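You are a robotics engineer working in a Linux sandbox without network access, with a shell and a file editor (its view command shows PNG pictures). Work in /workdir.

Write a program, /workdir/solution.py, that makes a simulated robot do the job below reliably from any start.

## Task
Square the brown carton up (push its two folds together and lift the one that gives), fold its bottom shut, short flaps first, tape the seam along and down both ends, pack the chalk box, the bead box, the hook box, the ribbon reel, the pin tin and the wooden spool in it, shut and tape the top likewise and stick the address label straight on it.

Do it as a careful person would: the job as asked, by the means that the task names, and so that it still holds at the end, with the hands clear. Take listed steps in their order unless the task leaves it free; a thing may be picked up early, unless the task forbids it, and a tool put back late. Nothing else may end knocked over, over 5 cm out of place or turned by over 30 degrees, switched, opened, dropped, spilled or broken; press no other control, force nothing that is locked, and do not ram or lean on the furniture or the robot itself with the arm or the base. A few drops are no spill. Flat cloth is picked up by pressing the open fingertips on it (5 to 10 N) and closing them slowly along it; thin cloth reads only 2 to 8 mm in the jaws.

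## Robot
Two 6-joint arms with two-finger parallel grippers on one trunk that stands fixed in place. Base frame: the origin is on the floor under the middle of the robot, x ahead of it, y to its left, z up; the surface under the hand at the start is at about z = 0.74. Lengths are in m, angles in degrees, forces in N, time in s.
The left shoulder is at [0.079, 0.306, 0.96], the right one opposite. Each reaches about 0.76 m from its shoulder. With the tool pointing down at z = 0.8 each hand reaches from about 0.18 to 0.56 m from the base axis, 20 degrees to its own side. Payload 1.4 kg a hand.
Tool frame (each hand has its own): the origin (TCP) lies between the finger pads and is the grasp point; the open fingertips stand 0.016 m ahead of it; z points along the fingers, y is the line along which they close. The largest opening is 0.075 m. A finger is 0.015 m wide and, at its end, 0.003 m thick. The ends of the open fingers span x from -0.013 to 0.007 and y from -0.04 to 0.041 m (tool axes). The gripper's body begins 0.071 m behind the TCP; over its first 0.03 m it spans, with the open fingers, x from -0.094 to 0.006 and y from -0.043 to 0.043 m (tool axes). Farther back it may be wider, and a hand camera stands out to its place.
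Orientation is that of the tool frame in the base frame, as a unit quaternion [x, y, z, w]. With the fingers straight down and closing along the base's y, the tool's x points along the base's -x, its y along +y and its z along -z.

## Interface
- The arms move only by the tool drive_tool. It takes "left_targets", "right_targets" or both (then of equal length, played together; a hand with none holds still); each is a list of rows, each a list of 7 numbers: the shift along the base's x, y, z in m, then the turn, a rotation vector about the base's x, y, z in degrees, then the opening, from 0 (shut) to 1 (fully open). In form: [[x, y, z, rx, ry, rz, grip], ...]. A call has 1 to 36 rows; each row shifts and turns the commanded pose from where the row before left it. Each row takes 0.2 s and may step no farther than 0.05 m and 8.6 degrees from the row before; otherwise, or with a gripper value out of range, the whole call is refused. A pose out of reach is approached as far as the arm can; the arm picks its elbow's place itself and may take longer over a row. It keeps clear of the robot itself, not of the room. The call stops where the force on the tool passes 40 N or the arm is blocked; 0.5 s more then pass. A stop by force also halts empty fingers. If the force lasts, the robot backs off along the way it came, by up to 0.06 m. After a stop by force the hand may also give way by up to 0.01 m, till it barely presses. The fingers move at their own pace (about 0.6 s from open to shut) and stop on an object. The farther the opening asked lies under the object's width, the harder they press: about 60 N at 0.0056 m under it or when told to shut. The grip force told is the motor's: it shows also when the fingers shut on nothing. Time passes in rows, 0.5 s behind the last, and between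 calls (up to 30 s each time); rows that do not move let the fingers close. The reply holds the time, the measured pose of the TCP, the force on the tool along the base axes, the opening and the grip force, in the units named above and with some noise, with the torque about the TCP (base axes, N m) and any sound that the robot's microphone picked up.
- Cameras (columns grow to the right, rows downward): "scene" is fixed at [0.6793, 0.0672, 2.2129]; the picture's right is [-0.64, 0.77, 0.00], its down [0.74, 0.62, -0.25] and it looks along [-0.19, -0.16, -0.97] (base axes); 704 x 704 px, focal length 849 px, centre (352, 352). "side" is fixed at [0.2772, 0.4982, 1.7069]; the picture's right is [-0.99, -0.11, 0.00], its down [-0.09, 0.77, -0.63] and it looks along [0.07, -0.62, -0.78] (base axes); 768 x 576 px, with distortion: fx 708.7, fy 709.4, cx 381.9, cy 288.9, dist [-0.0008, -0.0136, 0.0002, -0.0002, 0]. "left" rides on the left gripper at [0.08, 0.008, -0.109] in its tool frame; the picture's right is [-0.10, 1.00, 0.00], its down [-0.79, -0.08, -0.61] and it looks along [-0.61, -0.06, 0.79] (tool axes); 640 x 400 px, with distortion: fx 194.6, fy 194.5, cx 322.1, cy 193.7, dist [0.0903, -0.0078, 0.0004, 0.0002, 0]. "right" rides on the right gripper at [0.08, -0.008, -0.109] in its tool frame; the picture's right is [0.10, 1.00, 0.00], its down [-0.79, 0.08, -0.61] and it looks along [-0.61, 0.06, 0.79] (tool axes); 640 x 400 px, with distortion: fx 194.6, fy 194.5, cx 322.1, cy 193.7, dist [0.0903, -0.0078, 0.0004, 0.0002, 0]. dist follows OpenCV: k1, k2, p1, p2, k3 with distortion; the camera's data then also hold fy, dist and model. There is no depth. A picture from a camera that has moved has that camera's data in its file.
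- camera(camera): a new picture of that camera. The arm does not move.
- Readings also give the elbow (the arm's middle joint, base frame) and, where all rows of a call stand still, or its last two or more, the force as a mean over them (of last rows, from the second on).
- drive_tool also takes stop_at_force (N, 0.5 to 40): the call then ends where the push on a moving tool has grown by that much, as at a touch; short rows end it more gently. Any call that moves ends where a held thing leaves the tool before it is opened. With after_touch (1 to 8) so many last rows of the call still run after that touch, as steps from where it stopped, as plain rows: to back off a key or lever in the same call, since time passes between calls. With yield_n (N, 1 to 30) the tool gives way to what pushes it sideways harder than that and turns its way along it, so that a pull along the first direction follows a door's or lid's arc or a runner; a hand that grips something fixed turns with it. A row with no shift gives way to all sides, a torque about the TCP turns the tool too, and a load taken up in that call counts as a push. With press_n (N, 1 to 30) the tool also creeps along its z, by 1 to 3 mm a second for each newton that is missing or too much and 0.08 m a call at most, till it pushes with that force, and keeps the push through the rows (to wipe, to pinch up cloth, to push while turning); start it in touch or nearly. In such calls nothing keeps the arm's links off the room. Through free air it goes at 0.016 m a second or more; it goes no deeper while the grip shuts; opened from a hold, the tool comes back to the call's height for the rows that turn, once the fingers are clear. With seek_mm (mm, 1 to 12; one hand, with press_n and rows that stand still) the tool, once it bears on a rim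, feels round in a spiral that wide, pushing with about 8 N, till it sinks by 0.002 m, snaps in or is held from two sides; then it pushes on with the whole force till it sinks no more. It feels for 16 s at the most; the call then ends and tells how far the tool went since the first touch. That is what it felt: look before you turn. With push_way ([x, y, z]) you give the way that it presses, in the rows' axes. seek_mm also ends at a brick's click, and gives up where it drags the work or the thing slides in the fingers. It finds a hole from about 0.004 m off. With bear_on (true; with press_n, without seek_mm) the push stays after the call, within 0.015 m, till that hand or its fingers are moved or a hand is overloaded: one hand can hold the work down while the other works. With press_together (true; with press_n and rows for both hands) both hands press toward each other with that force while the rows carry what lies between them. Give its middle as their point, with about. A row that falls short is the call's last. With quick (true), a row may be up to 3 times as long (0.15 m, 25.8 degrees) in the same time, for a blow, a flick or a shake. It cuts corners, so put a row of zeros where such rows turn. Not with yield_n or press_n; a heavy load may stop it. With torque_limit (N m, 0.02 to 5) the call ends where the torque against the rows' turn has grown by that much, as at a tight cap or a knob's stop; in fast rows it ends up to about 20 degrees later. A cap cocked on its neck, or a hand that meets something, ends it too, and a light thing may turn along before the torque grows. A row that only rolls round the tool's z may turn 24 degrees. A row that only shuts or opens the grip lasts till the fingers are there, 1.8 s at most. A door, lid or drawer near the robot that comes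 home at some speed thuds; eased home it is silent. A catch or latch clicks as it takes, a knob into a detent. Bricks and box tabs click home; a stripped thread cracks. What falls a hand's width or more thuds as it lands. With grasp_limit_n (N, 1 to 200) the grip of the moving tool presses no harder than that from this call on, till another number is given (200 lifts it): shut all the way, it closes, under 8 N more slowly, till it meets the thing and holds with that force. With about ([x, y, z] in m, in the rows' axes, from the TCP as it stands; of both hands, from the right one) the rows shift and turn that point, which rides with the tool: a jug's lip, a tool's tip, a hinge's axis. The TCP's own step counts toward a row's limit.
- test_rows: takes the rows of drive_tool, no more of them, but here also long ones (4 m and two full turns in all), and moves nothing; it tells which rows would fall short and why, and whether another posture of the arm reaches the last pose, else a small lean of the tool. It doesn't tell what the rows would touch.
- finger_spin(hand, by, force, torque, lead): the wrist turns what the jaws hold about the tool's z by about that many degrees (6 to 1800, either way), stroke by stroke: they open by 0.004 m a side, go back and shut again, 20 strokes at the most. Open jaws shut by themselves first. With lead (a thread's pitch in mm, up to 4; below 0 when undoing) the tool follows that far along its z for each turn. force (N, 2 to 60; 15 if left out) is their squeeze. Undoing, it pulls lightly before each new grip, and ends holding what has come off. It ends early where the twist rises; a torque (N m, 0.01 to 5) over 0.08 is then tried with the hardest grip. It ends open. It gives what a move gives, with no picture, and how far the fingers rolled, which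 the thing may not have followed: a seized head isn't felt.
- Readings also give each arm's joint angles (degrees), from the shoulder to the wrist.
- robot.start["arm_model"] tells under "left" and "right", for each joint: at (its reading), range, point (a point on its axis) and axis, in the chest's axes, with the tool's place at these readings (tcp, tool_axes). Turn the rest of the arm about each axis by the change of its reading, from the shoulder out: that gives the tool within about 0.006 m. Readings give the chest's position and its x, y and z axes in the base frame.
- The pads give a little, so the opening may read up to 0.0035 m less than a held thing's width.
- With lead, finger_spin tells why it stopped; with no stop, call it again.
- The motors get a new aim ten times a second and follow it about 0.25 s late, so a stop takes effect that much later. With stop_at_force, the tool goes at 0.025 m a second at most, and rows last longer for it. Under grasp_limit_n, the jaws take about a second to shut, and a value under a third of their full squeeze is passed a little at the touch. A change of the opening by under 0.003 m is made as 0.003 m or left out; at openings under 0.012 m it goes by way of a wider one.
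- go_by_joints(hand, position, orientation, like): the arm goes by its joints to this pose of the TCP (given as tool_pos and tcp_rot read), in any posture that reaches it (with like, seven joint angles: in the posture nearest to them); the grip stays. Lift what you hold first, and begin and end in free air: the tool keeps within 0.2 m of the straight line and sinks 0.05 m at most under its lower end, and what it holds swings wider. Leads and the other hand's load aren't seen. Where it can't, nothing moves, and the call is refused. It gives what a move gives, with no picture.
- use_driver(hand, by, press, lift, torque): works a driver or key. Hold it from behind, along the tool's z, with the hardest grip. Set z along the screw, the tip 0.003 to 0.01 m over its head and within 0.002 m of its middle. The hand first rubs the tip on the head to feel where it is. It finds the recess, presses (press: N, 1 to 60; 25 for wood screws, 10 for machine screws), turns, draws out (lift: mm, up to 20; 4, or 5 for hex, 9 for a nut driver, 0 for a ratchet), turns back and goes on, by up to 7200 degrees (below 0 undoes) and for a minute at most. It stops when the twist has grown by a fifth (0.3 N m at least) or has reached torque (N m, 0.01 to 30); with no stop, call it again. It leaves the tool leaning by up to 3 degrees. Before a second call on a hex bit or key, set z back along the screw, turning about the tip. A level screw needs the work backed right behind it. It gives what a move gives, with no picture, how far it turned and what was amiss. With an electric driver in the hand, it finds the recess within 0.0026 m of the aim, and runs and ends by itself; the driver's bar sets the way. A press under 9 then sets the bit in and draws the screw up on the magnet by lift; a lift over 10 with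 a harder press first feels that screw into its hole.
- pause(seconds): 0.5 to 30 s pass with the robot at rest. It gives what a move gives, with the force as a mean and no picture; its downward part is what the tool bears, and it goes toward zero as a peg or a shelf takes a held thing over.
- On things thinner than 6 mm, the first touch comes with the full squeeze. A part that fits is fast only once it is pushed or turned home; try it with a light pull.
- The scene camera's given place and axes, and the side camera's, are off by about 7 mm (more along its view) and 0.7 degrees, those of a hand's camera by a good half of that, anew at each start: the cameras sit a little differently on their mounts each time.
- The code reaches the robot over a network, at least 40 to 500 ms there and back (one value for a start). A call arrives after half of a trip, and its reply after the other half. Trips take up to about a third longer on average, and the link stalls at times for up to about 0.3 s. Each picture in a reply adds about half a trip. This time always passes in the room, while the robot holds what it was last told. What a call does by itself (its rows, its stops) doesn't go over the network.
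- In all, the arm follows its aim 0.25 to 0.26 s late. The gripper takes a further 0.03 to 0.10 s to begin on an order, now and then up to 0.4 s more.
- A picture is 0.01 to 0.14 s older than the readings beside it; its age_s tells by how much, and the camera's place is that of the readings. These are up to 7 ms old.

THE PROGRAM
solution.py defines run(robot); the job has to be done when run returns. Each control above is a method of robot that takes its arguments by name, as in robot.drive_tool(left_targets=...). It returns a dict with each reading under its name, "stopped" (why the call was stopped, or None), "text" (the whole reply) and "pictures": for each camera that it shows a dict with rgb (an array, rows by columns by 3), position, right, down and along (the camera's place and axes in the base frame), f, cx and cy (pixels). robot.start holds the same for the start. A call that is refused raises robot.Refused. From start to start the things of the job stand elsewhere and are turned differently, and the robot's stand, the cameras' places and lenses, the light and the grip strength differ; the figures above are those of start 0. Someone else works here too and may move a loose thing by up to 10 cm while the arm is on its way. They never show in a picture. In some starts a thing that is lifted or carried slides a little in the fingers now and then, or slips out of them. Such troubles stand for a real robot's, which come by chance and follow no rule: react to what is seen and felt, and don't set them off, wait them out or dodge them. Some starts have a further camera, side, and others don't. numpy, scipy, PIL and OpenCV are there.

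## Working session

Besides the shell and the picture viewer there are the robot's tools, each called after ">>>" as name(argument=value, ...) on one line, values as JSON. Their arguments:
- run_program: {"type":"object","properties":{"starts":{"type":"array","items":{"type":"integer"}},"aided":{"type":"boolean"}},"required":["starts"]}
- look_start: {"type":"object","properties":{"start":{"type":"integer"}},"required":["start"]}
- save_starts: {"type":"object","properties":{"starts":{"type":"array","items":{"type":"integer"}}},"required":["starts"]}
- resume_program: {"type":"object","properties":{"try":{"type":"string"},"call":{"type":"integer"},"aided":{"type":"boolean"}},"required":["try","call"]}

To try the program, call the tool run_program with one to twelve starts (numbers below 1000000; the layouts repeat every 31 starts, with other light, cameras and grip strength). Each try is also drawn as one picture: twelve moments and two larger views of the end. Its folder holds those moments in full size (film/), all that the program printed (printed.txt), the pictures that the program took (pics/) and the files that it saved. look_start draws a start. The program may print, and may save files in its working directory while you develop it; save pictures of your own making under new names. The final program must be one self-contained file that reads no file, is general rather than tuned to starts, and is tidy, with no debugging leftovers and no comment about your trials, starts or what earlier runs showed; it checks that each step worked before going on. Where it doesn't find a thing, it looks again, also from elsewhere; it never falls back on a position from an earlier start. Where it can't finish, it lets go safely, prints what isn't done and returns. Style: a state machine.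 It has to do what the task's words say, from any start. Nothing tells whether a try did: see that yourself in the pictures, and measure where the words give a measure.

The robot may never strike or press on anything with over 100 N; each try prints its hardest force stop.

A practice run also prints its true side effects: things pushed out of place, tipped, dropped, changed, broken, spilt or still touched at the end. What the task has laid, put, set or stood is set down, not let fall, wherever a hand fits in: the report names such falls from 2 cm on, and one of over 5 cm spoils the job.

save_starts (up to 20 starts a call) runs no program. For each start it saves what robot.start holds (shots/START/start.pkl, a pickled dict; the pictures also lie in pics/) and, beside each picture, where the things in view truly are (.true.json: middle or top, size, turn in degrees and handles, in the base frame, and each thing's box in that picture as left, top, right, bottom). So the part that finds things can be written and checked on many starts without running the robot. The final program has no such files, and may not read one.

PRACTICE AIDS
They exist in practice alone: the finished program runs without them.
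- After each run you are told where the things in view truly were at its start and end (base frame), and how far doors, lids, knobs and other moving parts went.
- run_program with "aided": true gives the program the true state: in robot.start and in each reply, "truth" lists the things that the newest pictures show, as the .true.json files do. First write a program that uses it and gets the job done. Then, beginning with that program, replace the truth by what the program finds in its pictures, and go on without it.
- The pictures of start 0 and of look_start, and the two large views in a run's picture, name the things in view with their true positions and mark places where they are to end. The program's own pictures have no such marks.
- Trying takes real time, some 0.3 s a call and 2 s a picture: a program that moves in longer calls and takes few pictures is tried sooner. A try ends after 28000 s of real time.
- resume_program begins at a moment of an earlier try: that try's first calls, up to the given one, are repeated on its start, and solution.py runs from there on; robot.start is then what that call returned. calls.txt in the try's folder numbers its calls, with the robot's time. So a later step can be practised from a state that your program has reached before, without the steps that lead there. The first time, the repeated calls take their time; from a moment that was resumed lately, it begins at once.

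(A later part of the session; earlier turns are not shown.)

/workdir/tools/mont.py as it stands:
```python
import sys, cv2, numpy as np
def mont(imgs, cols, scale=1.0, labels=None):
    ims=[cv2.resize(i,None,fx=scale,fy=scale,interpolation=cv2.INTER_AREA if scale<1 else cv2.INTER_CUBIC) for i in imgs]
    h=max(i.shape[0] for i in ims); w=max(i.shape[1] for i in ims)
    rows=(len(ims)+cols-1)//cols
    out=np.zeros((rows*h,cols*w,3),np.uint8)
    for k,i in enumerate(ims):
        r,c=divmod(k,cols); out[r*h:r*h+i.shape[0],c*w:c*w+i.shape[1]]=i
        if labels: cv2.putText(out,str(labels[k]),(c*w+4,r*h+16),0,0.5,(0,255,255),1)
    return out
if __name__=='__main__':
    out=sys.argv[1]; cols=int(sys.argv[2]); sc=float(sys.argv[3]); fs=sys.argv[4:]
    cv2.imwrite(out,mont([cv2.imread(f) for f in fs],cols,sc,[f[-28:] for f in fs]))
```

>>> run_program(starts=[3], aided=true)

```text
start 3: the program ran to its end; ended at 8 s after 7 calls; force stops 0; side effects: none; picture: runs/004_start3/film.png
truly, at the start (base frame, m): brown carton middle [0.465, -0.066, 0.742], turned -91.0 degrees; chalk box middle [0.454, 0.266, 0.752], turned 180.0 degrees; brown carton inside top [0.421, -0.065, 0.818], turned -91.0 degrees; bead box middle [0.54, 0.298, 0.757], turned -25.0 degrees; hook box middle [0.535, 0.102, 0.75], turned -29.0 degrees; ribbon reel middle [0.614, 0.076, 0.754], turned -4.0 degrees; pin tin middle [0.624, 0.286, 0.753], turned 172.0 degrees; wooden spool middle [0.437, 0.081, 0.76], turned 152.0 degrees; address label middle [0.651, 0.18, 0.815], turned -91.0 degrees; brown carton front bottom flap middle [0.376, -0.064, 0.742], turned to 0.0 degrees (shut 90.0, open 0.0); brown carton left bottom flap middle [0.381, -0.029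, 0.748], turned to 0.0 degrees (shut 90.0, open 0.0); brown carton back bottom flap middle [0.373, -0.214, 0.751], turned to 0.0 degrees (shut 90.0, open 0.0); spool rod middle [0.45, 0.365, 0.794], turned -91.0 degrees; cone holder middle [0.357, 0.362, 0.757], turned -91.0 degrees; brown carton left wall middle [0.466, -0.031, 0.748], turned to 2.0 degrees (shut 90.0, open 0.0); brown carton back wall middle [0.462, -0.216, 0.751], turned to 178.0 degrees (shut 90.0, open 0.0)
truly, at the end (base frame, m): brown carton middle [0.465, -0.066, 0.742], turned -91.0 degrees; chalk box middle [0.454, 0.266, 0.752], turned 180.0 degrees; brown carton inside top [0.421, -0.065, 0.818], turned -91.0 degrees; bead box middle [0.54, 0.298, 0.757], turned -25.0 degrees; hook box middle [0.535, 0.102, 0.75], turned -29.0 degrees; ribbon reel middle [0.614, 0.076, 0.754], turned -4.0 degrees; pin tin middle [0.624, 0.286, 0.753], turned 172.0 degrees; wooden spool middle [0.437, 0.081, 0.76], turned 152.0 degrees; address label middle [0.651, 0.18, 0.815], turned -91.0 degrees; red tape gun middle [0.48, -0.467, 0.769], turned 9.0 degrees; brown carton right wall middle [0.461, -0.251, 0.744], turned to 2.0 degrees (shut 90.0, open 0.0); brown carton right top flap middle [0.546, -0.253, 0.744], turned to -0.0 degrees (shut 90.0, open 0.0); spool rod middle [0.45, 0.365, 0.794], turned -91.0 degrees; cone holder middle [0.357, 0.362, 0.757], turned -91.0 degrees; brown carton right bottom flap middle [0.376, -0.249, 0.744], turned to -0.0 degrees (shut 90.0, open 0.0); brown carton back wall middle [0.462, -0.216, 0.751], turned to 178.0 degrees (shut 90.0, open 0.0)
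truly, parts that move: brown carton front bottom flap turns from 90 (shut) to 0 (open) degrees: 0 at the start, 0 to 0 on the way, 0 at the end; brown carton left bottom flap turns from 90 (shut) to 0 (open) degrees: 0 at the start, 0 to 0 on the way, 0 at the end; brown carton back bottom flap turns from 90 (shut) to 0 (open) degrees: 0 at the start, 0 to 0 on the way, 0 at the end; brown carton left wall turns from 90 (shut) to 0 (open) degrees: 2 at the start, 2 to 2 on the way, 2 at the end; brown carton back wall turns from 90 (shut) to 0 (open) degrees: 178 at the start, 178 to 178 on the way, 178 at the end; brown carton back top flap turns from 90 (shut) to 0 (open) degrees: 0 at the start, 0 to 0 on the way, 0 at the end; brown carton right wall turns from 90 (shut) to 0 (open) degrees: 2 at the start, 2 to 2 on the way, 2 at the end; brown carton right top flap turns from 90 (shut) to 0 (open) degrees: -0 at the start, -0 to -0 on the way, -0 at the end
tre': [0.465, -0.066, 0.742], 'size': [0.22, 0.101, 0.004], 'yaw': -91.0, 'tilt': 0, 'foot_top_z': [0.74, 0.743]}, {'name': 'chalk box', 'centre': [0.454, 0.266, 0.752], 'size': [0.056, 0.044, 0.024], 'yaw': 180.0, 'tilt': 0, 'foot_top_z': [0.74, 0.764]}, {'name': 'brown carton inside', 'top': [0.421, -0.065, 0.818], 'size': [0.208, 0.138], 'yaw': -91.0}, {'name': 'bead box', 'centre': [0.54, 0.298, 0.757], 'size': [0.05, 0.036, 0.034], 'yaw': -25.0, 'tilt': 0, 'foot_top_z': [0.74, 0.774]}, {'name': 'hook box', 'centre': [0.535, 0.102, 0.75], 'size': [0.058, 0.038, 0.02], 'yaw': -29.0, 'tilt': 0, 'foot_top_z': [0.74, 0.76]}, {'name': 'ribbon reel', 'centre': [0.614, 0.076, 0.754], 'size': [0.052, 0.052, 0.028], 'yaw': -4.0, 'tilt': 0, 'foot_top_z': [0.74, 0.768]}, {'name': 'pin tin', 'centre': [0.624, 0.286, 0.753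], 'size': [0.046, 0.046, 0.026], 'yaw': 172.0, 'tilt': 0, 'foot_top_z': [0.74, 0.766]}, {'name': 'wooden spool', 'centre': [0.437, 0.081, 0.76], 'size': [0.036, 0.036, 0.041], 'yaw': 152.0, 'tilt': 0, 'foot_top_z': [0.74, 0.781]}, {'name': 'address label', 'centre': [0.651, 0.18, 0.815], 'size': [0.076, 0.114, 0.0], 'yaw': -91.0, 'tilt': 0, 'foot_top_z': [0.814, 0.816]}, {'name': 'red tape gun', 'centre': [0.48, -0.467, 0.769], 'size': [0.307, 0.125, 0.058], 'yaw': 9.0, 'tilt': 0, 'foot_top_z': [0.74, 0.798], 'handles': [[0.39, -0.498, 0.769]]}, {'name': 'brown carton right wall', 'centre': [0.461, -0.251, 0.744], 'moves': 'turns', 'axis': [-1.0, 0.02, 0.0], 'pivot': [0.463, -0.176, 0.743], 'now': 2.0, 'shut_open': [90.0, 0.0]}, {'name': 'brown carton right top flap', 'centre': [0.546, -0.253, 0.744], 'handles': [[0.576, -0.253, 0.744]], 'moves': 'turns', 'axis': [-0.02, -1.0, 0.03], 'pivot': [0.508, -0.252, 0.744], 'now': -0.0, 'shut_open': [90.0, 0.0]}, {'name': 'spool rod', 'centre': [0.45, 0.365, 0.794], 'size': [0.008, 0.008, 0.098], 'yaw': -91.0, 'tilt': 0, 'foot_top_z': [0.745, 0.843]}, {'name': 'cone holder', 'centre': [0.357, 0.362, 0.757], 'size': [0.029, 0.027, 0.034], 'yaw': -91.0, 'tilt': 0, 'foot_top_z': [0.74, 0.774]}, {'name': 'brown carton right bottom flap', 'centre': [0.376, -0.249, 0.744], 'handles': [[0.347, -0.224, 0.744]], 'moves': 'turns', 'axis': [0.02, 1.0, -0.03], 'pivot': [0.414, -0.25, 0.744], 'now': -0.0, 'shut_open': [90.0, 0.0]}, {'name': 'brown carton back wall', 'centre': [0.462, -0.216, 0.751], 'moves': 'turns', 'axis': [-1.0, 0.02, 0.0], 'pivot': [0.459, -0.326, 0.749], 'now': 178.0, 'shut_open': [90.0, 0.0]}]
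```

```bash
cd /workdir; ls -R runs/004_start3; cut -c1-700 runs/004_start3/printed.txt; cat runs/004_start3/calls.txt
```

```text
runs/004_start3:
calls.txt
film
film.png
pics
printed.txt
solution.py

runs/004_start3/film:
00_0s.png
01_0s.png
02_5s.png
03_5s.png
04_5s.png
05_5s.png
06_7s.png
07_7s.png
08_7s.png
09_7s.png
10_8s.png
11_8s.png

runs/004_start3/pics:
000_left.json
000_left.png
000_right.json
000_right.png
000_scene.json
000_scene.png
000_side.json
000_side.png
004_right.json
004_right.png
007_scene.json
007_scene.png
008_side.json
008_side.png
['Refused', 'start']
[{'name': 'brown carton', 'centre': [0.465, -0.066, 0.742], 'size': [0.22, 0.101, 0.004], 'yaw': -91.0, 'tilt': 0, 'foot_top_z': [0.74, 0.743]}, {'name': 'chalk box', 'centre': [0.454, 0.266, 0.752], 'size': [0.056, 0.044, 0.024], 'yaw': 180.0, 'tilt': 0, 'foot_top_z': [0.74, 0.764]}, {'name': 'brown carton inside', 'top': [0.421, -0.065, 0.818], 'size': [0.208, 0.138], 'yaw': -91.0}, {'name': 'bead box', 'centre': [0.54, 0.298, 0.757], 'size': [0.05, 0.036, 0.034], 'yaw': -25.0, 'tilt': 0, 'foot_top_z': [0.74, 0.774]}, {'name': 'hook box', 'centre': [0.535, 0.102, 0.75], 'size': [0.058, 0.038, 0.02], 'yaw': -29.0, 'tilt': 0, 'foot_top_z': [0.74, 0.76]}, {'name': 'ribbon reel', 'centre': [0.
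2.2141919136047363 time_s: 2.6
left_tool_pos: [0.3401, 0.2017, 0.9556]
left_tcp_rot: [0.002, 1.0, 0.003, 0.002]
left_force: [-0.3, 1.0, 0.2]
left_torque: [0.02, 0.01, -0.01]
left_grip_width: 0.075
left_grasp_force: 0.1
left_joint angles: [17.0, 14.6, 0.0, 93.5, 71.7, 90.3, 16.8]
left_elbow: [0.1429, 0.2753, 1.2149]
right_tool_pos: [0.3177, -0.4125, 0.9557]
right_tcp_rot: [-0.001, 1.0, -0.004, 0.004]
right_force: [-2.2, 1.5, 0.4]
right_torque: [0.02, 0.01, -0.02]
right_grip_width: 0.075
right_grasp_force: 0.0
right_joint angles: [-20.3, 10.5, 0.0, 98.6, 70.3, 90.3, -20.3]
right_elbow: [0.124, -0.3241, 1.2201]
right joints allow a turn about the tool's z of: [150.0, -100.0]
chest position: [-0.0002, 0.0001, 0.9601]
chest axes: [[1.0, 0.0, 0.0], [0.0, 1.0, 0.0], [0.0, 0.0, 1.0]] dict_keys(['stopped', 'text', 'time_s', 'left_tool_pos', 'left_tcp_rot', 'left_force', 'left_torque', 'left_grip_width', 'left_grasp_force', 'left_joint angles', 'left_elbow', 'right_tool_pos', 'right_tcp_rot', 'right_force', 'right_torque', 'right_grip_width', 'right_grasp_force', 'right_joint angles', 'right_elbow', "right joints allow a turn about the tool's z of", 'chest position', 'chest axes', 'truth', 'pictures']) []
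4.468135595321655 time_s: 5.4
left_tool_pos: [0.3401, 0.2018, 0.9556]
left_tcp_rot: [0.002, 1.0, 0.003, 0.002]
left_force: [0.2, -0.5, 0.7]
left_mean force: [0.05, 0.07, 0.11]
left_torque: [0.01, -0.03, -0.01]
left_grip_width: 0.075
left_grasp_force: 0.1
left_joint angles: [17.0, 14.6, 0.0, 93.5, 71.7, 90.3, 16.8]
left_elbow: [0.1429, 0.2753, 1.2149]
right_tool_pos: [0.4751, -0.4138, 0.9174]
right_tcp_rot: [-0.005, 1.0, -0.004, 0.005]
right_force: [-2.6, 0.2, -0.2]
right_mean force: [-2.4, 0.3, -0.62]
right_torque: [-0.04, -0.01, 0.01]
right_grip_width: 0.075
right_grasp_force: 0.0
right_joint angles: [-13.8, 48.8, 0.0, 49.4, 81.1, 90.3, -14.4]
right_elbow: [0.272, -0.3521, 1.134]
right joints allow a turn about the tool's z of: [130.0, -100.0]
chest position: [-0.0002, 0.0001, 0.9601]
chest axes: [[1.0, 0.0, 0.0], [0.0, 1.0, 0.0], [0.0, 0.0, 1.0]]
5.4186882972717285 taken dict_keys(['stopped', 'text', 'taken', 'truth', 'pictures'])
[{'name': 'brown carton', 'centre': [0.465, -0.066, 0.742], 'size': [0.22, 0.101, 0.004], 'yaw': -91.0, 'tilt': 0, 'foot_top_z': [0.74, 0.743]}, {'name': 'chalk box', 'centre': [0.454, 0.266, 0.752], 'size': [0.056, 0.044, 0.024], 'yaw': 180.0, 'tilt': 0, 'foot_top_z': [0.74, 0.764]}, {'name': 'brown carton inside', 'top': [0.421, -0.065, 0.818], 'size': [0.208, 0.138], 'yaw': -91.0}, {'name': 'bead box', 'centre': [0.54, 0.298, 0.757], 'size': [0.05, 0.036, 0.034], 'yaw': -25.0, 'tilt': 0, 'foot_top_z': [0.74, 0.774]}, {'name': 'hook box', 'centre': [0.535, 0.102, 0.75], 'size': [0.058, 0.038, 0.02], 'yaw': -29.0, 'tilt': 0, 'foot_top_z': [0.74, 0.76]}, {'name': 'ribbon reel', 'centre': [0.
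6.579023838043213 time_s: 7.2
left_tool_pos: [0.3401, 0.2017, 0.9556]
left_tcp_rot: [0.002, 1.0, 0.003, 0.002]
left_force: [-0.2, -0.5, -0.8]
left_mean force: [0.28, -0.13, 0.15]
left_torque: [0.0, -0.02, -0.04]
left_grip_width: 0.075
left_grasp_force: 0.1
left_joint angles: [17.0, 14.6, 0.0, 93.5, 71.7, 90.3, 16.8]
left_elbow: [0.1429, 0.2753, 1.2149]
right_tool_pos: [0.4751, -0.4138, 0.9174]
right_tcp_rot: [-0.005, 1.0, -0.004, 0.005]
right_force: [-2.9, 0.1, 0.3]
right_mean force: [-2.63, 0.54, -0.63]
right_torque: [-0.03, 0.01, 0.03]
right_grip_width: 0.075
right_grasp_force: 0.1
right_joint angles: [-13.8, 48.8, 0.0, 49.4, 81.1, 90.3, -14.4]
right_elbow: [0.272, -0.3521, 1.134]
chest position: [-0.0002, 0.0001, 0.9601]
chest axes: [[1.0, 0.0, 0.0], [0.0, 1.0, 0.0], [0.0, 0.0, 1.0]]
6.814632415771484 {'stopped': None, 'text': 'right hand would fall short: row 1 (row 1: joint 4 at its end (1 is at the shoulder); short by 0.281 m and 0.0 degrees; no clear posture reaches the last pose from here)', 'right hand would fall short': 'row 1 (row 1: joint 4 at its end (1 is at the shoulder); short by 0.281 m and 0.0 degrees; no clear posture reaches the last pose from here)', 'truth': [{'name': 'brown carton', 'centre': [0.465, -0.066, 0.742], 'size': [0.22, 0.101, 0.004], 'yaw': -91.0, 'tilt': 0, 'foot_top_z': [0.74, 0.743]}, {'name': 'chalk box', 'centre': [0.454, 0.266, 0.752], 'size': [0.056, 0.044, 0.024], 'yaw': 180.0, 'tilt': 0, 'foot_top_z': [0.74, 0.764]}, {'name': 'bro
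[{'name': 'brown carton', 'centre': [0.465, -0.066, 0.742], 'size': [0.22, 0.101, 0.004], 'yaw': -91.0, 'tilt': 0, 'foot_top_z': [0.74, 0.743]}, {'name': 'chalk box', 'centre': [0.454, 0.266, 0.752], 'size': [0.056, 0.044, 0.024], 'yaw': 180.0, 'tilt': 0, 'foot_top_z': [0.74, 0.764]}, {'name': 'brown carton inside', 'top': [0.421, -0.065, 0.818], 'size': [0.208, 0.138], 'yaw': -91.0}, {'name': 'bead box', 'centre': [0.54, 0.298, 0.757], 'size': [0.05, 0.036, 0.034], 'yaw': -25.0, 'tilt': 0, 'foot_top_z': [0.74, 0.774]}, {'name': 'hook box', 'centre': [0.535, 0.102, 0.75], 'size': [0.058, 0.038, 0.02], 'yaw': -29.0, 'tilt': 0, 'foot_top_z': [0.74, 0.76]}, {'name': 'ribbon reel', 'centre': [0.
1 2.6 s drive_tool
2 5.4 s drive_tool
3 5.5 s camera
4 7.2 s pause
5 7.3 s test_rows
6 7.4 s camera
7 7.6 s camera
```

View /workdir/runs/004_start3/film.png

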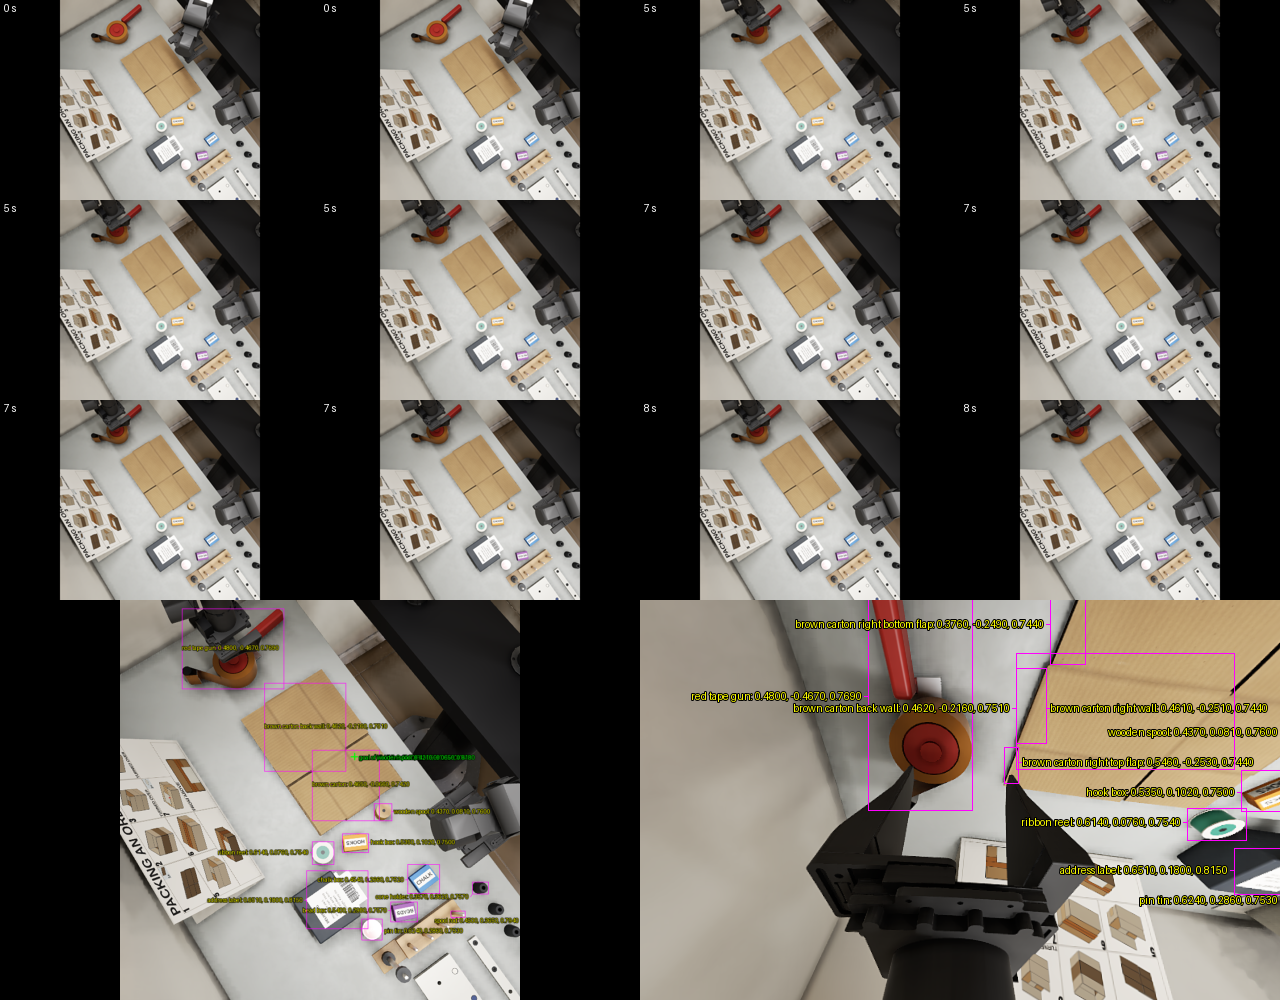

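```bash
cd /workdir; mkdir -p src; cat > src/kin.py <<'E'
import math
import numpy as np
import cv2
from scipy.spatial.transform import Rotation as Rot

TABLE = 0.74
UP = np.array([0.0, 0.0, 1.0])
HANDS = ('left', 'right')
SIDE = {'left': 1.0, 'right': -1.0}
Q_LOW = np.array([-148.0, -88.0, 2.0, -88.0, -88.0, -118.0])
Q_HIGH = np.array([148.0, 118.0, 175.0, 88.0, 88.0, 118.0])
UPPER, FORE, WRIST, HAND, CRANK = 0.264, (0.245, 0.06), 0.074, 0.1663, 0.044
TOOL_IN_WRIST = np.array([[0.0, 0.0, 1.0], [0.0, 1.0, 0.0], [-1.0, 0.0, 0.0]])


def vec(*a):
    return np.array(a, float)


def unit(v):
    v = np.asarray(v, float)
    return v / np.linalg.norm(v)


def rx(a):
    c, s = math.cos(math.radians(a)), math.sin(math.radians(a))
    return np.array([[1, 0, 0], [0, c, -s], [0, s, c]])


def ry(a):
    c, s = math.cos(math.radians(a)), math.sin(math.radians(a))
    return np.array([[c, 0, s], [0, 1, 0], [-s, 0, c]])


def rz(a):
    c, s = math.cos(math.radians(a)), math.sin(math.radians(a))
    return np.array([[c, -s, 0], [s, c, 0], [0, 0, 1]])


def turn(axis, angle):
    return Rot.from_rotvec(unit(axis) * math.radians(angle)).as_matrix()


def rotvec(R):
    return np.degrees(Rot.from_matrix(R).as_rotvec())


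def wrap(a, period=360.0):
    return (a + period / 2) % period - period / 2


def frame(p=(0, 0, 0), R=None):
    T = np.eye(4)
    T[:3, 3] = p
    if R is not None:
        T[:3, :3] = R
    return T


def inv(T):
    return frame(-T[:3, :3].T @ T[:3, 3], T[:3, :3].T)


def apply(T, P):
    return np.asarray(P, float) @ T[:3, :3].T + T[:3, 3]


def shifted(T, d):
    return frame(T[:3, 3] + d, T[:3, :3])


def axes(z, y):
    """Tool orientation with its z along z and its y as near to y as may be."""
    z = unit(z)
    y = unit(np.asarray(y, float) - z * np.dot(y, z))
    return np.column_stack([np.cross(y, z), y, z])


def blend(A, B, s):
    w = Rot.from_matrix(B[:3, :3] @ A[:3, :3].T).as_rotvec()
    return frame(A[:3, 3] + s * (B[:3, 3] - A[:3, 3]), Rot.from_rotvec(w * s).as_matrix() @ A[:3, :3])


def gap(A, B):
    return np.linalg.norm(B[:3, 3] - A[:3, 3]), np.linalg.norm(rotvec(B[:3, :3] @ A[:3, :3].T))


def arm_base(hand):
    return vec(0.06, 0.3 * SIDE[hand], 0.96)


def joints_of(hand, angles):
    """The six joint angles, with the same senses for both arms, from a reading."""
    s = -SIDE[hand]
    a = angles
    return vec(s * a[0], a[1], a[3], a[4], -s * (a[5] - 90), s * a[6])


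def chain(hand, q):
    """Frames of shoulder, elbow, wrist pitch, wrist yaw and tool."""
    shoulder = frame(arm_base(hand), rz(q[0])) @ frame((0.02, 0, 0), ry(q[1]))
    elbow = shoulder @ frame((0, 0, UPPER), ry(q[2] - 90))
    pitch = elbow @ frame((FORE[0], 0, FORE[1]), ry(q[3]))
    yaw = pitch @ frame((WRIST, 0, 0), rz(q[4]))
    tool = yaw @ frame(R=rx(q[5])) @ frame((HAND, 0, -CRANK), TOOL_IN_WRIST)
    return shoulder, elbow, pitch, yaw, tool


def fk(hand, q):
    return chain(hand, q)[-1]


def ik(hand, T):
    """Joint angles for a tool pose (elbow up), or None beyond the arm's length."""
    R = T[:3, :3]
    w = T[:3, 3] - HAND * R[:, 2] - CRANK * R[:, 0] - arm_base(hand)
    q1 = math.degrees(math.atan2(w[1], w[0]))
    M = rz(-q1) @ R @ TOOL_IN_WRIST.T
    q5 = math.degrees(math.asin(max(-1.0, min(1.0, M[1, 0]))))
    pitch = math.atan2(-M[2, 0], M[0, 0])
    if pitch < -math.pi / 2:
        pitch += 2 * math.pi
    N = rz(-q5) @ ry(-math.degrees(pitch)) @ M
    q6 = math.degrees(math.atan2(N[2, 1], N[1, 1]))
    r = math.hypot(w[0], w[1]) - 0.02 - WRIST * math.cos(pitch)
    z = w[2] + WRIST * math.sin(pitch)
    fore = math.hypot(*FORE)
    c = (r * r + z * z - UPPER ** 2 - fore ** 2) / (2 * UPPER * fore)
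    if abs(c) > 1:
        return None
    bend = math.acos(c)
    q2 = math.degrees(math.atan2(r, z) - math.atan2(fore * math.sin(bend), UPPER + fore * c))
    q3 = math.degrees(bend + math.atan2(FORE[1], FORE[0]))
    return vec(q1, q2, q3, math.degrees(pitch) - q2 - q3 + 90, q5, q6)


def margin(hand, T):
    """Degrees that the joints have to spare at a tool pose; negative where it is out of reach."""
    q = ik(hand, T)
    if q is None:
        return -90.0
    return float(min((q - Q_LOW).min(), (Q_HIGH - q).min(), q[2] - 22.0))
E
cat > src/dev0.py <<'E'
from kin import *
import json
class Bot:
    def __init__(s, robot):
        s.r=robot; s.last=robot.start
        if 'left_tool_pos' not in s.last: s.last=robot.pause(seconds=0.5)
        s.cmd={h:s.pose(h) for h in HANDS}
        s.grip={h:min(1,max(0,s.last[h+'_grip_width']/0.075)) for h in HANDS}
        s.n=0
    def pose(s,h): return frame(s.last[h+'_tool_pos'],Rot.from_quat(s.last[h+'_tcp_rot']).as_matrix())
    def q(s,h): return joints_of(h,s.last[h+'_joint angles'])
    def play(s,paths,grips=None,**kw):
        n=max(len(p) for p in paths.values())
        rows={}
        for h,p in paths.items():
            p=list(p)+[p[-1]]*(n-len(p)); prev=s.cmd[h]; rows[h]=[]
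            g=(grips or {}).get(h,s.grip[h]); s.grip[h]=g
            for T in p:
                rows[h].append([*map(float,T[:3,3]-prev[:3,3]),*map(float,rotvec(T[:3,:3]@prev[:3,:3].T)),float(g)]); prev=T
        for i in range(0,n,36):
            r=s.r.drive_tool(**{h+'_targets':rows[h][i:i+36] for h in rows},**kw); s.last=r
            if r['stopped']:
                print('STOPPED',r['stopped'])
                for h in rows: s.cmd[h]=s.pose(h)
                return False
        for h,p in paths.items(): s.cmd[h]=p[-1]
        return True
    def line(s,A,B,v=0.03,w=7):
        d,a=gap(A,B); n=max(1,int(math.ceil(max(d/v,a/w)-1e-6)))
        return [blend(A,B,(i+1)/n) for i in range(n)]
    def jline(s,h,A,B,v=0.035,w=7):
        qa,qb=ik(h,A),ik(h,B); n=1
        while True:
            P=[fk(h,qa+(qb-qa)*i/n) for i in range(n+1)]
            if all(gap(a,b)[0]<=v and gap(a,b)[1]<=w for a,b in zip(P,P[1:])): return P[1:]
            n+=1
    def go(s,h,T,v=0.03,w=7,grip=None,**kw):
        m=margin(h,T)
        if m<0: print('MARGIN',h,m,ik(h,T))
        return s.play({h:s.line(s.cmd[h],T,v,w)},{h:grip} if grip is not None else None,**kw)
    def jgo(s,h,T,grip=None,**kw):
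        m=margin(h,T)
        if m<0: print('MARGIN',h,m,ik(h,T))
        return s.play({h:s.jline(h,s.cmd[h],T)},{h:grip} if grip is not None else None,**kw)
    def set(s,h,g,**kw): return s.play({h:[s.cmd[h]]},{h:g},**kw)
    def pic(s,c):
        r=s.r.camera(camera=c); s.truth=r.get('truth'); return r['pictures'][c]
    def show(s,tag='',hands=HANDS):
        for h in hands:
            e=s.pose(h)[:3,3]-s.cmd[h][:3,3]
            print(tag,h,'t',s.last['time_s'],'p',np.round(s.pose(h)[:3,3],4),'err mm',np.round(e*1000,1),'deg',np.round(rotvec(s.pose(h)[:3,:3]@s.cmd[h][:3,:3].T),1),'F',s.last[h+'_force'],'T',s.last[h+'_torque'],'w',s.last[h+'_grip_width'],'q',np.round(s.q(h)))
CAM={'left':(vec(0.08,0.008,-0.109),vec(-0.10,1,0),vec(-0.61,-0.06,0.79)),'right':(vec(0.08,-0.008,-0.109),vec(0.10,1,0),vec(-0.61,0.06,0.79))}
def look(h,target,eye,tilt=0,rolls=range(-180,180,10)):
    """tool pose with camera at eye, target seen 'tilt' degrees above picture centre"""
    p,r,a=CAM[h]; Rc=axes(a,r)
    d=unit(np.asarray(target)-eye); best=None
    y0=unit(np.cross(d,[0.3,0.1,1]))
    for ro in rolls:
        R=axes(d,turn(d,ro)@y0)@ry(-tilt)@Rc.T
        T=frame(eye-R@p,R); m=min(margin(h,T),15)
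        ch=chain(h,ik(h,T)) if m>-80 else None
        if ch is None: continue
        sc=m+100*min(T[2,3],0.86)*3
        if best is None or sc>best[0]: best=(sc,T,m)
    return best[1],best[2]
E
cat > /tmp/t.py <<'E'
import sys; sys.path.insert(0,'/workdir/src')
from dev0 import *
import pickle
np.set_printoptions(precision=3,suppress=True)
st=pickle.load(open('/workdir/shots/3/start.pkl','rb'))
for h in HANDS:
    q=joints_of(h,st[h+'_joint angles']); T=fk(h,q); print(q,T[:3,3],st[h+'_tool_pos'],ik(h,T), Rot.from_matrix(T[:3,:3]).as_quat())
for tgt,eye in [((0.6,-0.48,0.77),(0.58,-0.48,0.93)),((0.6,-0.48,0.77),(0.56,-0.38,0.86)),((0.6,-0.48,0.77),(0.52,-0.6,0.86)),((0.43,-0.45,0.77),(0.43,-0.36,0.86)),((0.43,-0.45,0.77),(0.34,-0.40,0.86)),((0.5,-0.47,0.77),(0.5,-0.47,0.97))]:
  for tilt in (20,35):
    T,m=look('right',tgt,vec(*eye),tilt); print(tgt,eye,tilt,T[:3,3],m,ik('right',T))
E
python3 /tmp/t.py
```

```text
[-17.   14.7  93.5  71.7   0.3 -16.8] [0.34  0.202 0.955] [0.3401, 0.2018, 0.9556] [-17.   14.7  93.5  71.7   0.3 -16.8] [0.002 1.    0.002 0.002]
[32.4 18.  89.1 72.6 -0.3 32. ] [ 0.316 -0.111  0.956] [0.3161, -0.1109, 0.9556] [32.4 18.  89.1 72.6 -0.3 32. ] [-0.003  1.    -0.001  0.004]
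(0.6, -0.48, 0.77) (0.58, -0.48, 0.93) 20 [ 0.593 -0.437  0.802] 15 [ -4.913  64.277  52.224  53.827 -17.017 -92.904]
(0.6, -0.48, 0.77) (0.58, -0.48, 0.93) 35 [ 0.59  -0.405  0.818] 15 [ -5.939  62.08   48.483  61.944  -2.043 -93.561]
(0.6, -0.48, 0.77) (0.56, -0.38, 0.86) 20 [ 0.601 -0.499  0.811] 15 [-17.19   61.277  52.946  42.018 -22.946  58.647]
(0.6, -0.48, 0.77) (0.56, -0.38, 0.86) 35 [ 0.613 -0.504  0.845] 15 [-12.995  57.612  57.179  33.515 -37.168  47.949]
(0.6, -0.48, 0.77) (0.52, -0.6, 0.86) 20 [ 0.581 -0.484  0.827] 15 [-26.945  59.604  53.858  53.475  39.666 -88.701]
(0.6, -0.48, 0.77) (0.52, -0.6, 0.86) 35 [ 0.574 -0.476  0.86 ] 15 [-30.733  62.448  45.486  66.293  55.165 -96.677]
(0.43, -0.45, 0.77) (0.43, -0.36, 0.86) 20 [ 0.427 -0.481  0.8  ] 15 [-22.069  31.967 106.766  28.814 -24.482  75.064]
(0.43, -0.45, 0.77) (0.43, -0.36, 0.86) 35 [ 0.424 -0.493  0.833] 15 [-17.644  27.384 109.514  27.399 -39.697  76.98 ]
(0.43, -0.45, 0.77) (0.34, -0.4, 0.86) 20 [ 0.451 -0.458  0.808] 15 [-20.577  27.077 115.567   6.722  -5.721   8.564]
(0.43, -0.45, 0.77) (0.34, -0.4, 0.86) 35 [ 0.46  -0.46   0.842] 15 [-19.91   18.35  127.705 -11.707  -6.749   7.438]
(0.5, -0.47, 0.77) (0.5, -0.47, 0.97) 20 [ 0.484 -0.51   0.842] 15 [-37.352  57.69   55.381  71.878  17.127  79.15 ]
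(0.5, -0.47, 0.77) (0.5, -0.47, 0.97) 35 [ 0.473 -0.54   0.857] 15 [-36.335  53.72   54.834  72.119   2.726  80.891]
```

```bash
cd /workdir; cat > solution.py <<'E'
import sys; sys.path.insert(0,'/workdir/src')
from dev0 import *
def run(robot):
    b=Bot(robot); h='right'
    for tgt,eye,tilt in [((0.5,-0.47,0.77),(0.5,-0.47,0.99),30),((0.6,-0.48,0.77),(0.59,-0.48,0.95),35),((0.6,-0.48,0.77),(0.57,-0.37,0.86),35),((0.6,-0.48,0.77),(0.58,-0.38,0.82),45),((0.6,-0.48,0.77),(0.52,-0.6,0.86),35),((0.43,-0.45,0.77),(0.43,-0.36,0.86),35),((0.43,-0.45,0.77),(0.43,-0.34,0.82),45),((0.43,-0.45,0.77),(0.34,-0.40,0.86),35),((0.45,-0.47,0.77),(0.42,-0.6,0.85),40)]:
        T,m=look(h,tgt,vec(*eye),tilt)
        print(T[:3,3],m)
        if T[2,3]<0.825: continue
        b.go(h,shifted(b.cmd[h],0.1*UP)); b.jgo(h,shifted(T,0.1*UP)); b.go(h,T); b.show('',[h]); b.pic(h); b.pic('scene')
    h='left'
    for tgt,eye,tilt in [((0.61,0.18,0.81),(0.50,0.18,0.9),35),((0.61,0.18,0.81),(0.55,0.28,0.86),40),((0.61,0.18,0.81),(0.48,0.18,0.83),45)]:
        T,m=look(h,tgt,vec(*eye),tilt)
        print(T[:3,3],m)
        if T[2,3]<0.84: continue
        b.go(h,shifted(b.cmd[h],0.1*UP)); b.jgo(h,shifted(T,0.1*UP)); b.go(h,T); b.show('',[h]); b.pic(h); b.pic('scene')
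E
```

```text
(no output)
```

>>> run_program(starts=[3])

```text
start 3: the program crashed; ended at 8 s after 6 calls; force stops 0; side effects: none; picture: runs/005_start3/film.png
truly, at the start (base frame, m): brown carton middle [0.465, -0.066, 0.742], turned -91.0 degrees; chalk box middle [0.454, 0.266, 0.752], turned 180.0 degrees; brown carton inside top [0.421, -0.065, 0.818], turned -91.0 degrees; bead box middle [0.54, 0.298, 0.757], turned -25.0 degrees; hook box middle [0.535, 0.102, 0.75], turned -29.0 degrees; ribbon reel middle [0.614, 0.076, 0.754], turned -4.0 degrees; pin tin middle [0.624, 0.286, 0.753], turned 172.0 degrees; wooden spool middle [0.437, 0.081, 0.76], turned 152.0 degrees; address label middle [0.651, 0.18, 0.815], turned -91.0 degrees; brown carton front bottom flap middle [0.376, -0.064, 0.742], turned to 0.0 degrees (shut 90.0, open 0.0); brown carton left bottom flap middle [0.381, -0.029, 0.748], turned to 0.0 degrees (shut 90.0, open 0.0); brown carton back bottom flap middle [0.373, -0.214, 0.751], turned to 0.0 degrees (shut 90.0, open 0.0); spool rod middle [0.45, 0.365, 0.794], turned -91.0 degrees; cone holder middle [0.357, 0.362, 0.757], turned -91.0 degrees; brown carton left wall middle [0.466, -0.031, 0.748], turned to 2.0 degrees (shut 90.0, open 0.0); brown carton back wall middle [0.462, -0.216, 0.751], turned to 178.0 degrees (shut 90.0, open 0.0)
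truly, at the end (base frame, m): brown carton middle [0.465, -0.066, 0.742], turned -91.0 degrees; chalk box middle [0.454, 0.266, 0.752], turned 180.0 degrees; brown carton inside top [0.421, -0.065, 0.818], turned -91.0 degrees; bead box middle [0.54, 0.298, 0.757], turned -25.0 degrees; hook box middle [0.535, 0.102, 0.75], turned -29.0 degrees; ribbon reel middle [0.614, 0.076, 0.754], turned -4.0 degrees; pin tin middle [0.624, 0.286, 0.753], turned 172.0 degrees; wooden spool middle [0.437, 0.081, 0.76], turned 152.0 degrees; address label middle [0.651, 0.18, 0.815], turned -91.0 degrees; red tape gun middle [0.48, -0.467, 0.769], turned 9.0 degrees; spool rod middle [0.45, 0.365, 0.794], turned -91.0 degrees; cone holder middle [0.357, 0.362, 0.757], turned -91.0 degrees; spool rod middle [0.492, 0.364, 0.794], turned -91.0 degrees; cone holder middle [0.359, 0.422, 0.757], turned -91.0 degrees; spool rod middle [0.534, 0.363, 0.794], turned -91.0 degrees; brown carton left bottom flap middle [0.381, -0.029, 0.748], turned to 0.0 degrees (shut 90.0, open 0.0)
truly, parts that move: brown carton front bottom flap turns from 90 (shut) to 0 (open) degrees: 0 at the start, 0 to 0 on the way, 0 at the end; brown carton left bottom flap turns from 90 (shut) to 0 (open) degrees: 0 at the start, 0 to 0 on the way, 0 at the end; brown carton back bottom flap turns from 90 (shut) to 0 (open) degrees: 0 at the start, 0 to 0 on the way, 0 at the end; brown carton left wall turns from 90 (shut) to 0 (open) degrees: 2 at the start, 2 to 2 on the way, 2 at the end; brown carton back wall turns from 90 (shut) to 0 (open) degrees: 178 at the start, 178 to 178 on the way, 178 at the end; brown carton right wall turns from 90 (shut) to 0 (open) degrees: 2 at the start, 2 to 2 on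 the way, 2 at the end
[ 0.46616936 -0.52532356  0.87108915] 15
MARGIN right -9.23660581290477 [32.38353553 21.96776999 60.56584447 97.23660581 -0.28019974 32.03920002]
MARGIN right -5.804272683419924 [-37.19956705  49.68054991  37.24118624  93.80427268   7.7735889
  89.99487249]
STOPPED stopped in row 19 (right hand): the arm was blocked (forearm on something outside); the commanded pose is now the measured one
STOPPED stopped in row 3 (right hand): the arm was blocked; the commanded pose is now the measured one
 right t 6.8 p [ 0.4692 -0.5022  0.9234] err mm [0. 0. 0.] deg [0. 0. 0.] F [-1.9, 0.7, -0.5] T [-0.01, 0.01, 0.0] w 0.075 q [-34.  44.  58.  78.   7.  88.]
[ 0.57583389 -0.40788011  0.83623251] 11.426105758557142
MARGIN right -90.0 None
STOPPED stopped in row 3 (right hand): the arm was blocked; the commanded pose is now the measured one
MARGIN right -90.0 None
Traceback (most recent call last):
  File "solution.py", line 9, in run
    b.go(h,shifted(b.cmd[h],0.1*UP)); b.jgo(h,shifted(T,0.1*UP)); b.go(h,T); b.show('',[h]); b.pic(h); b.pic('scene')
                                      ~~~~~^^^^^^^^^^^^^^^^^^^^^
  File "/workdir/src/dev0.py", line 44, in jgo
    return s.play({h:s.jline(h,s.cmd[h],T)},{h:grip} if grip is not None else None,**kw)
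                     ~~~~~~~^^^^^^^^^^^^^^
  File "/workdir/src/dev0.py", line 34, in jline
    P=[fk(h,qa+(qb-qa)*i/n) for i in range(n+1)]
                ~~^~~
TypeError: unsupported operand type(s) for -: 'NoneType' and 'float'
```

View /workdir/runs/005_start3/film.png

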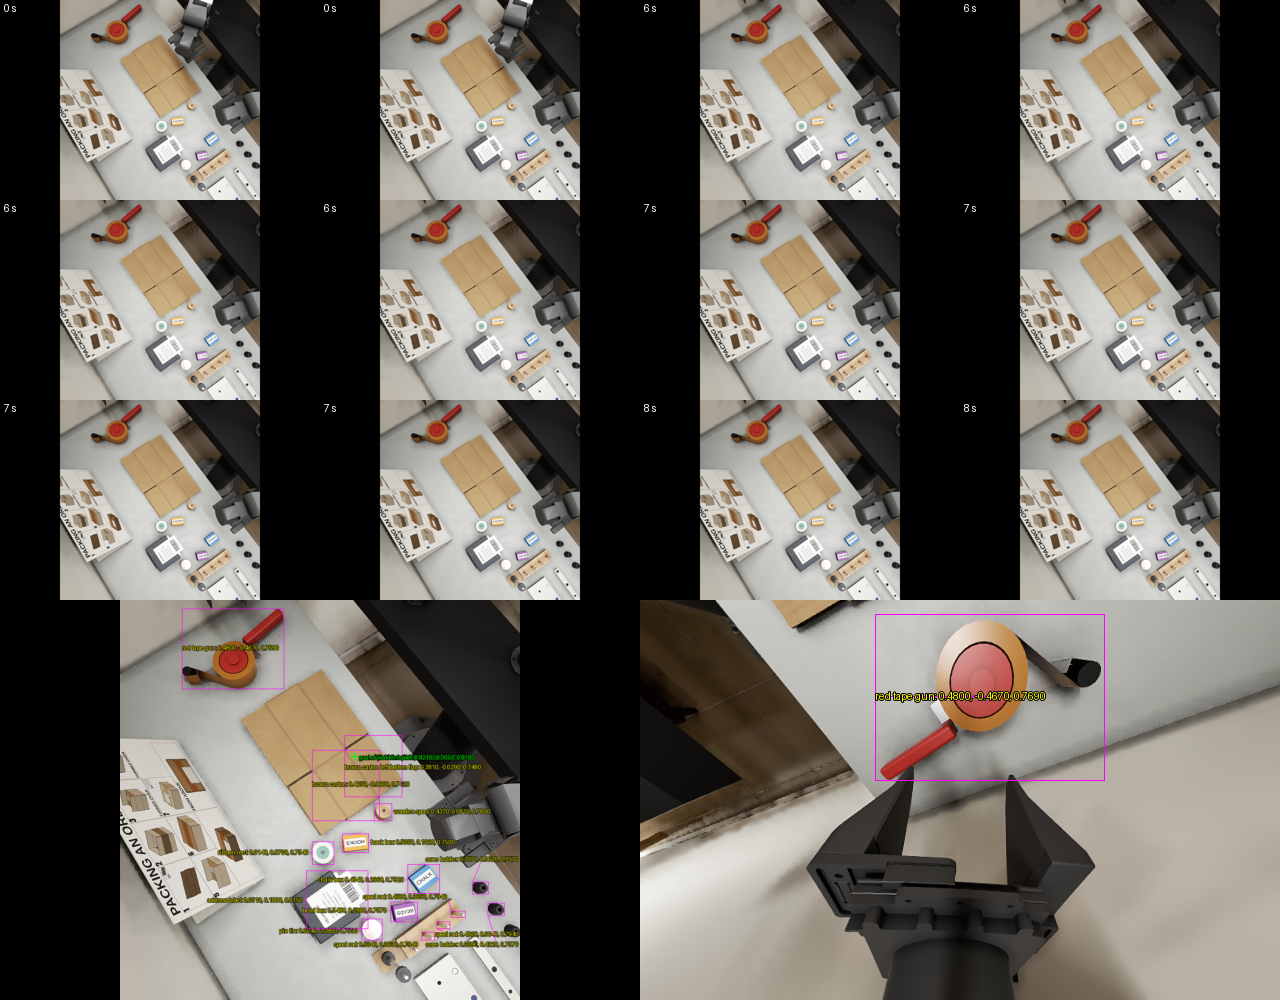

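```bash
cd /workdir; python3 tools/mont.py v/a.png 2 1.0 shots/{3,6,10,16,12,9}/pics/000_side.png; ls runs/005_start3/pics
```

```text
000_left.json
000_left.png
000_right.json
000_right.png
000_scene.json
000_scene.png
000_side.json
000_side.png
005_right.json
005_right.png
006_scene.json
006_scene.png
```

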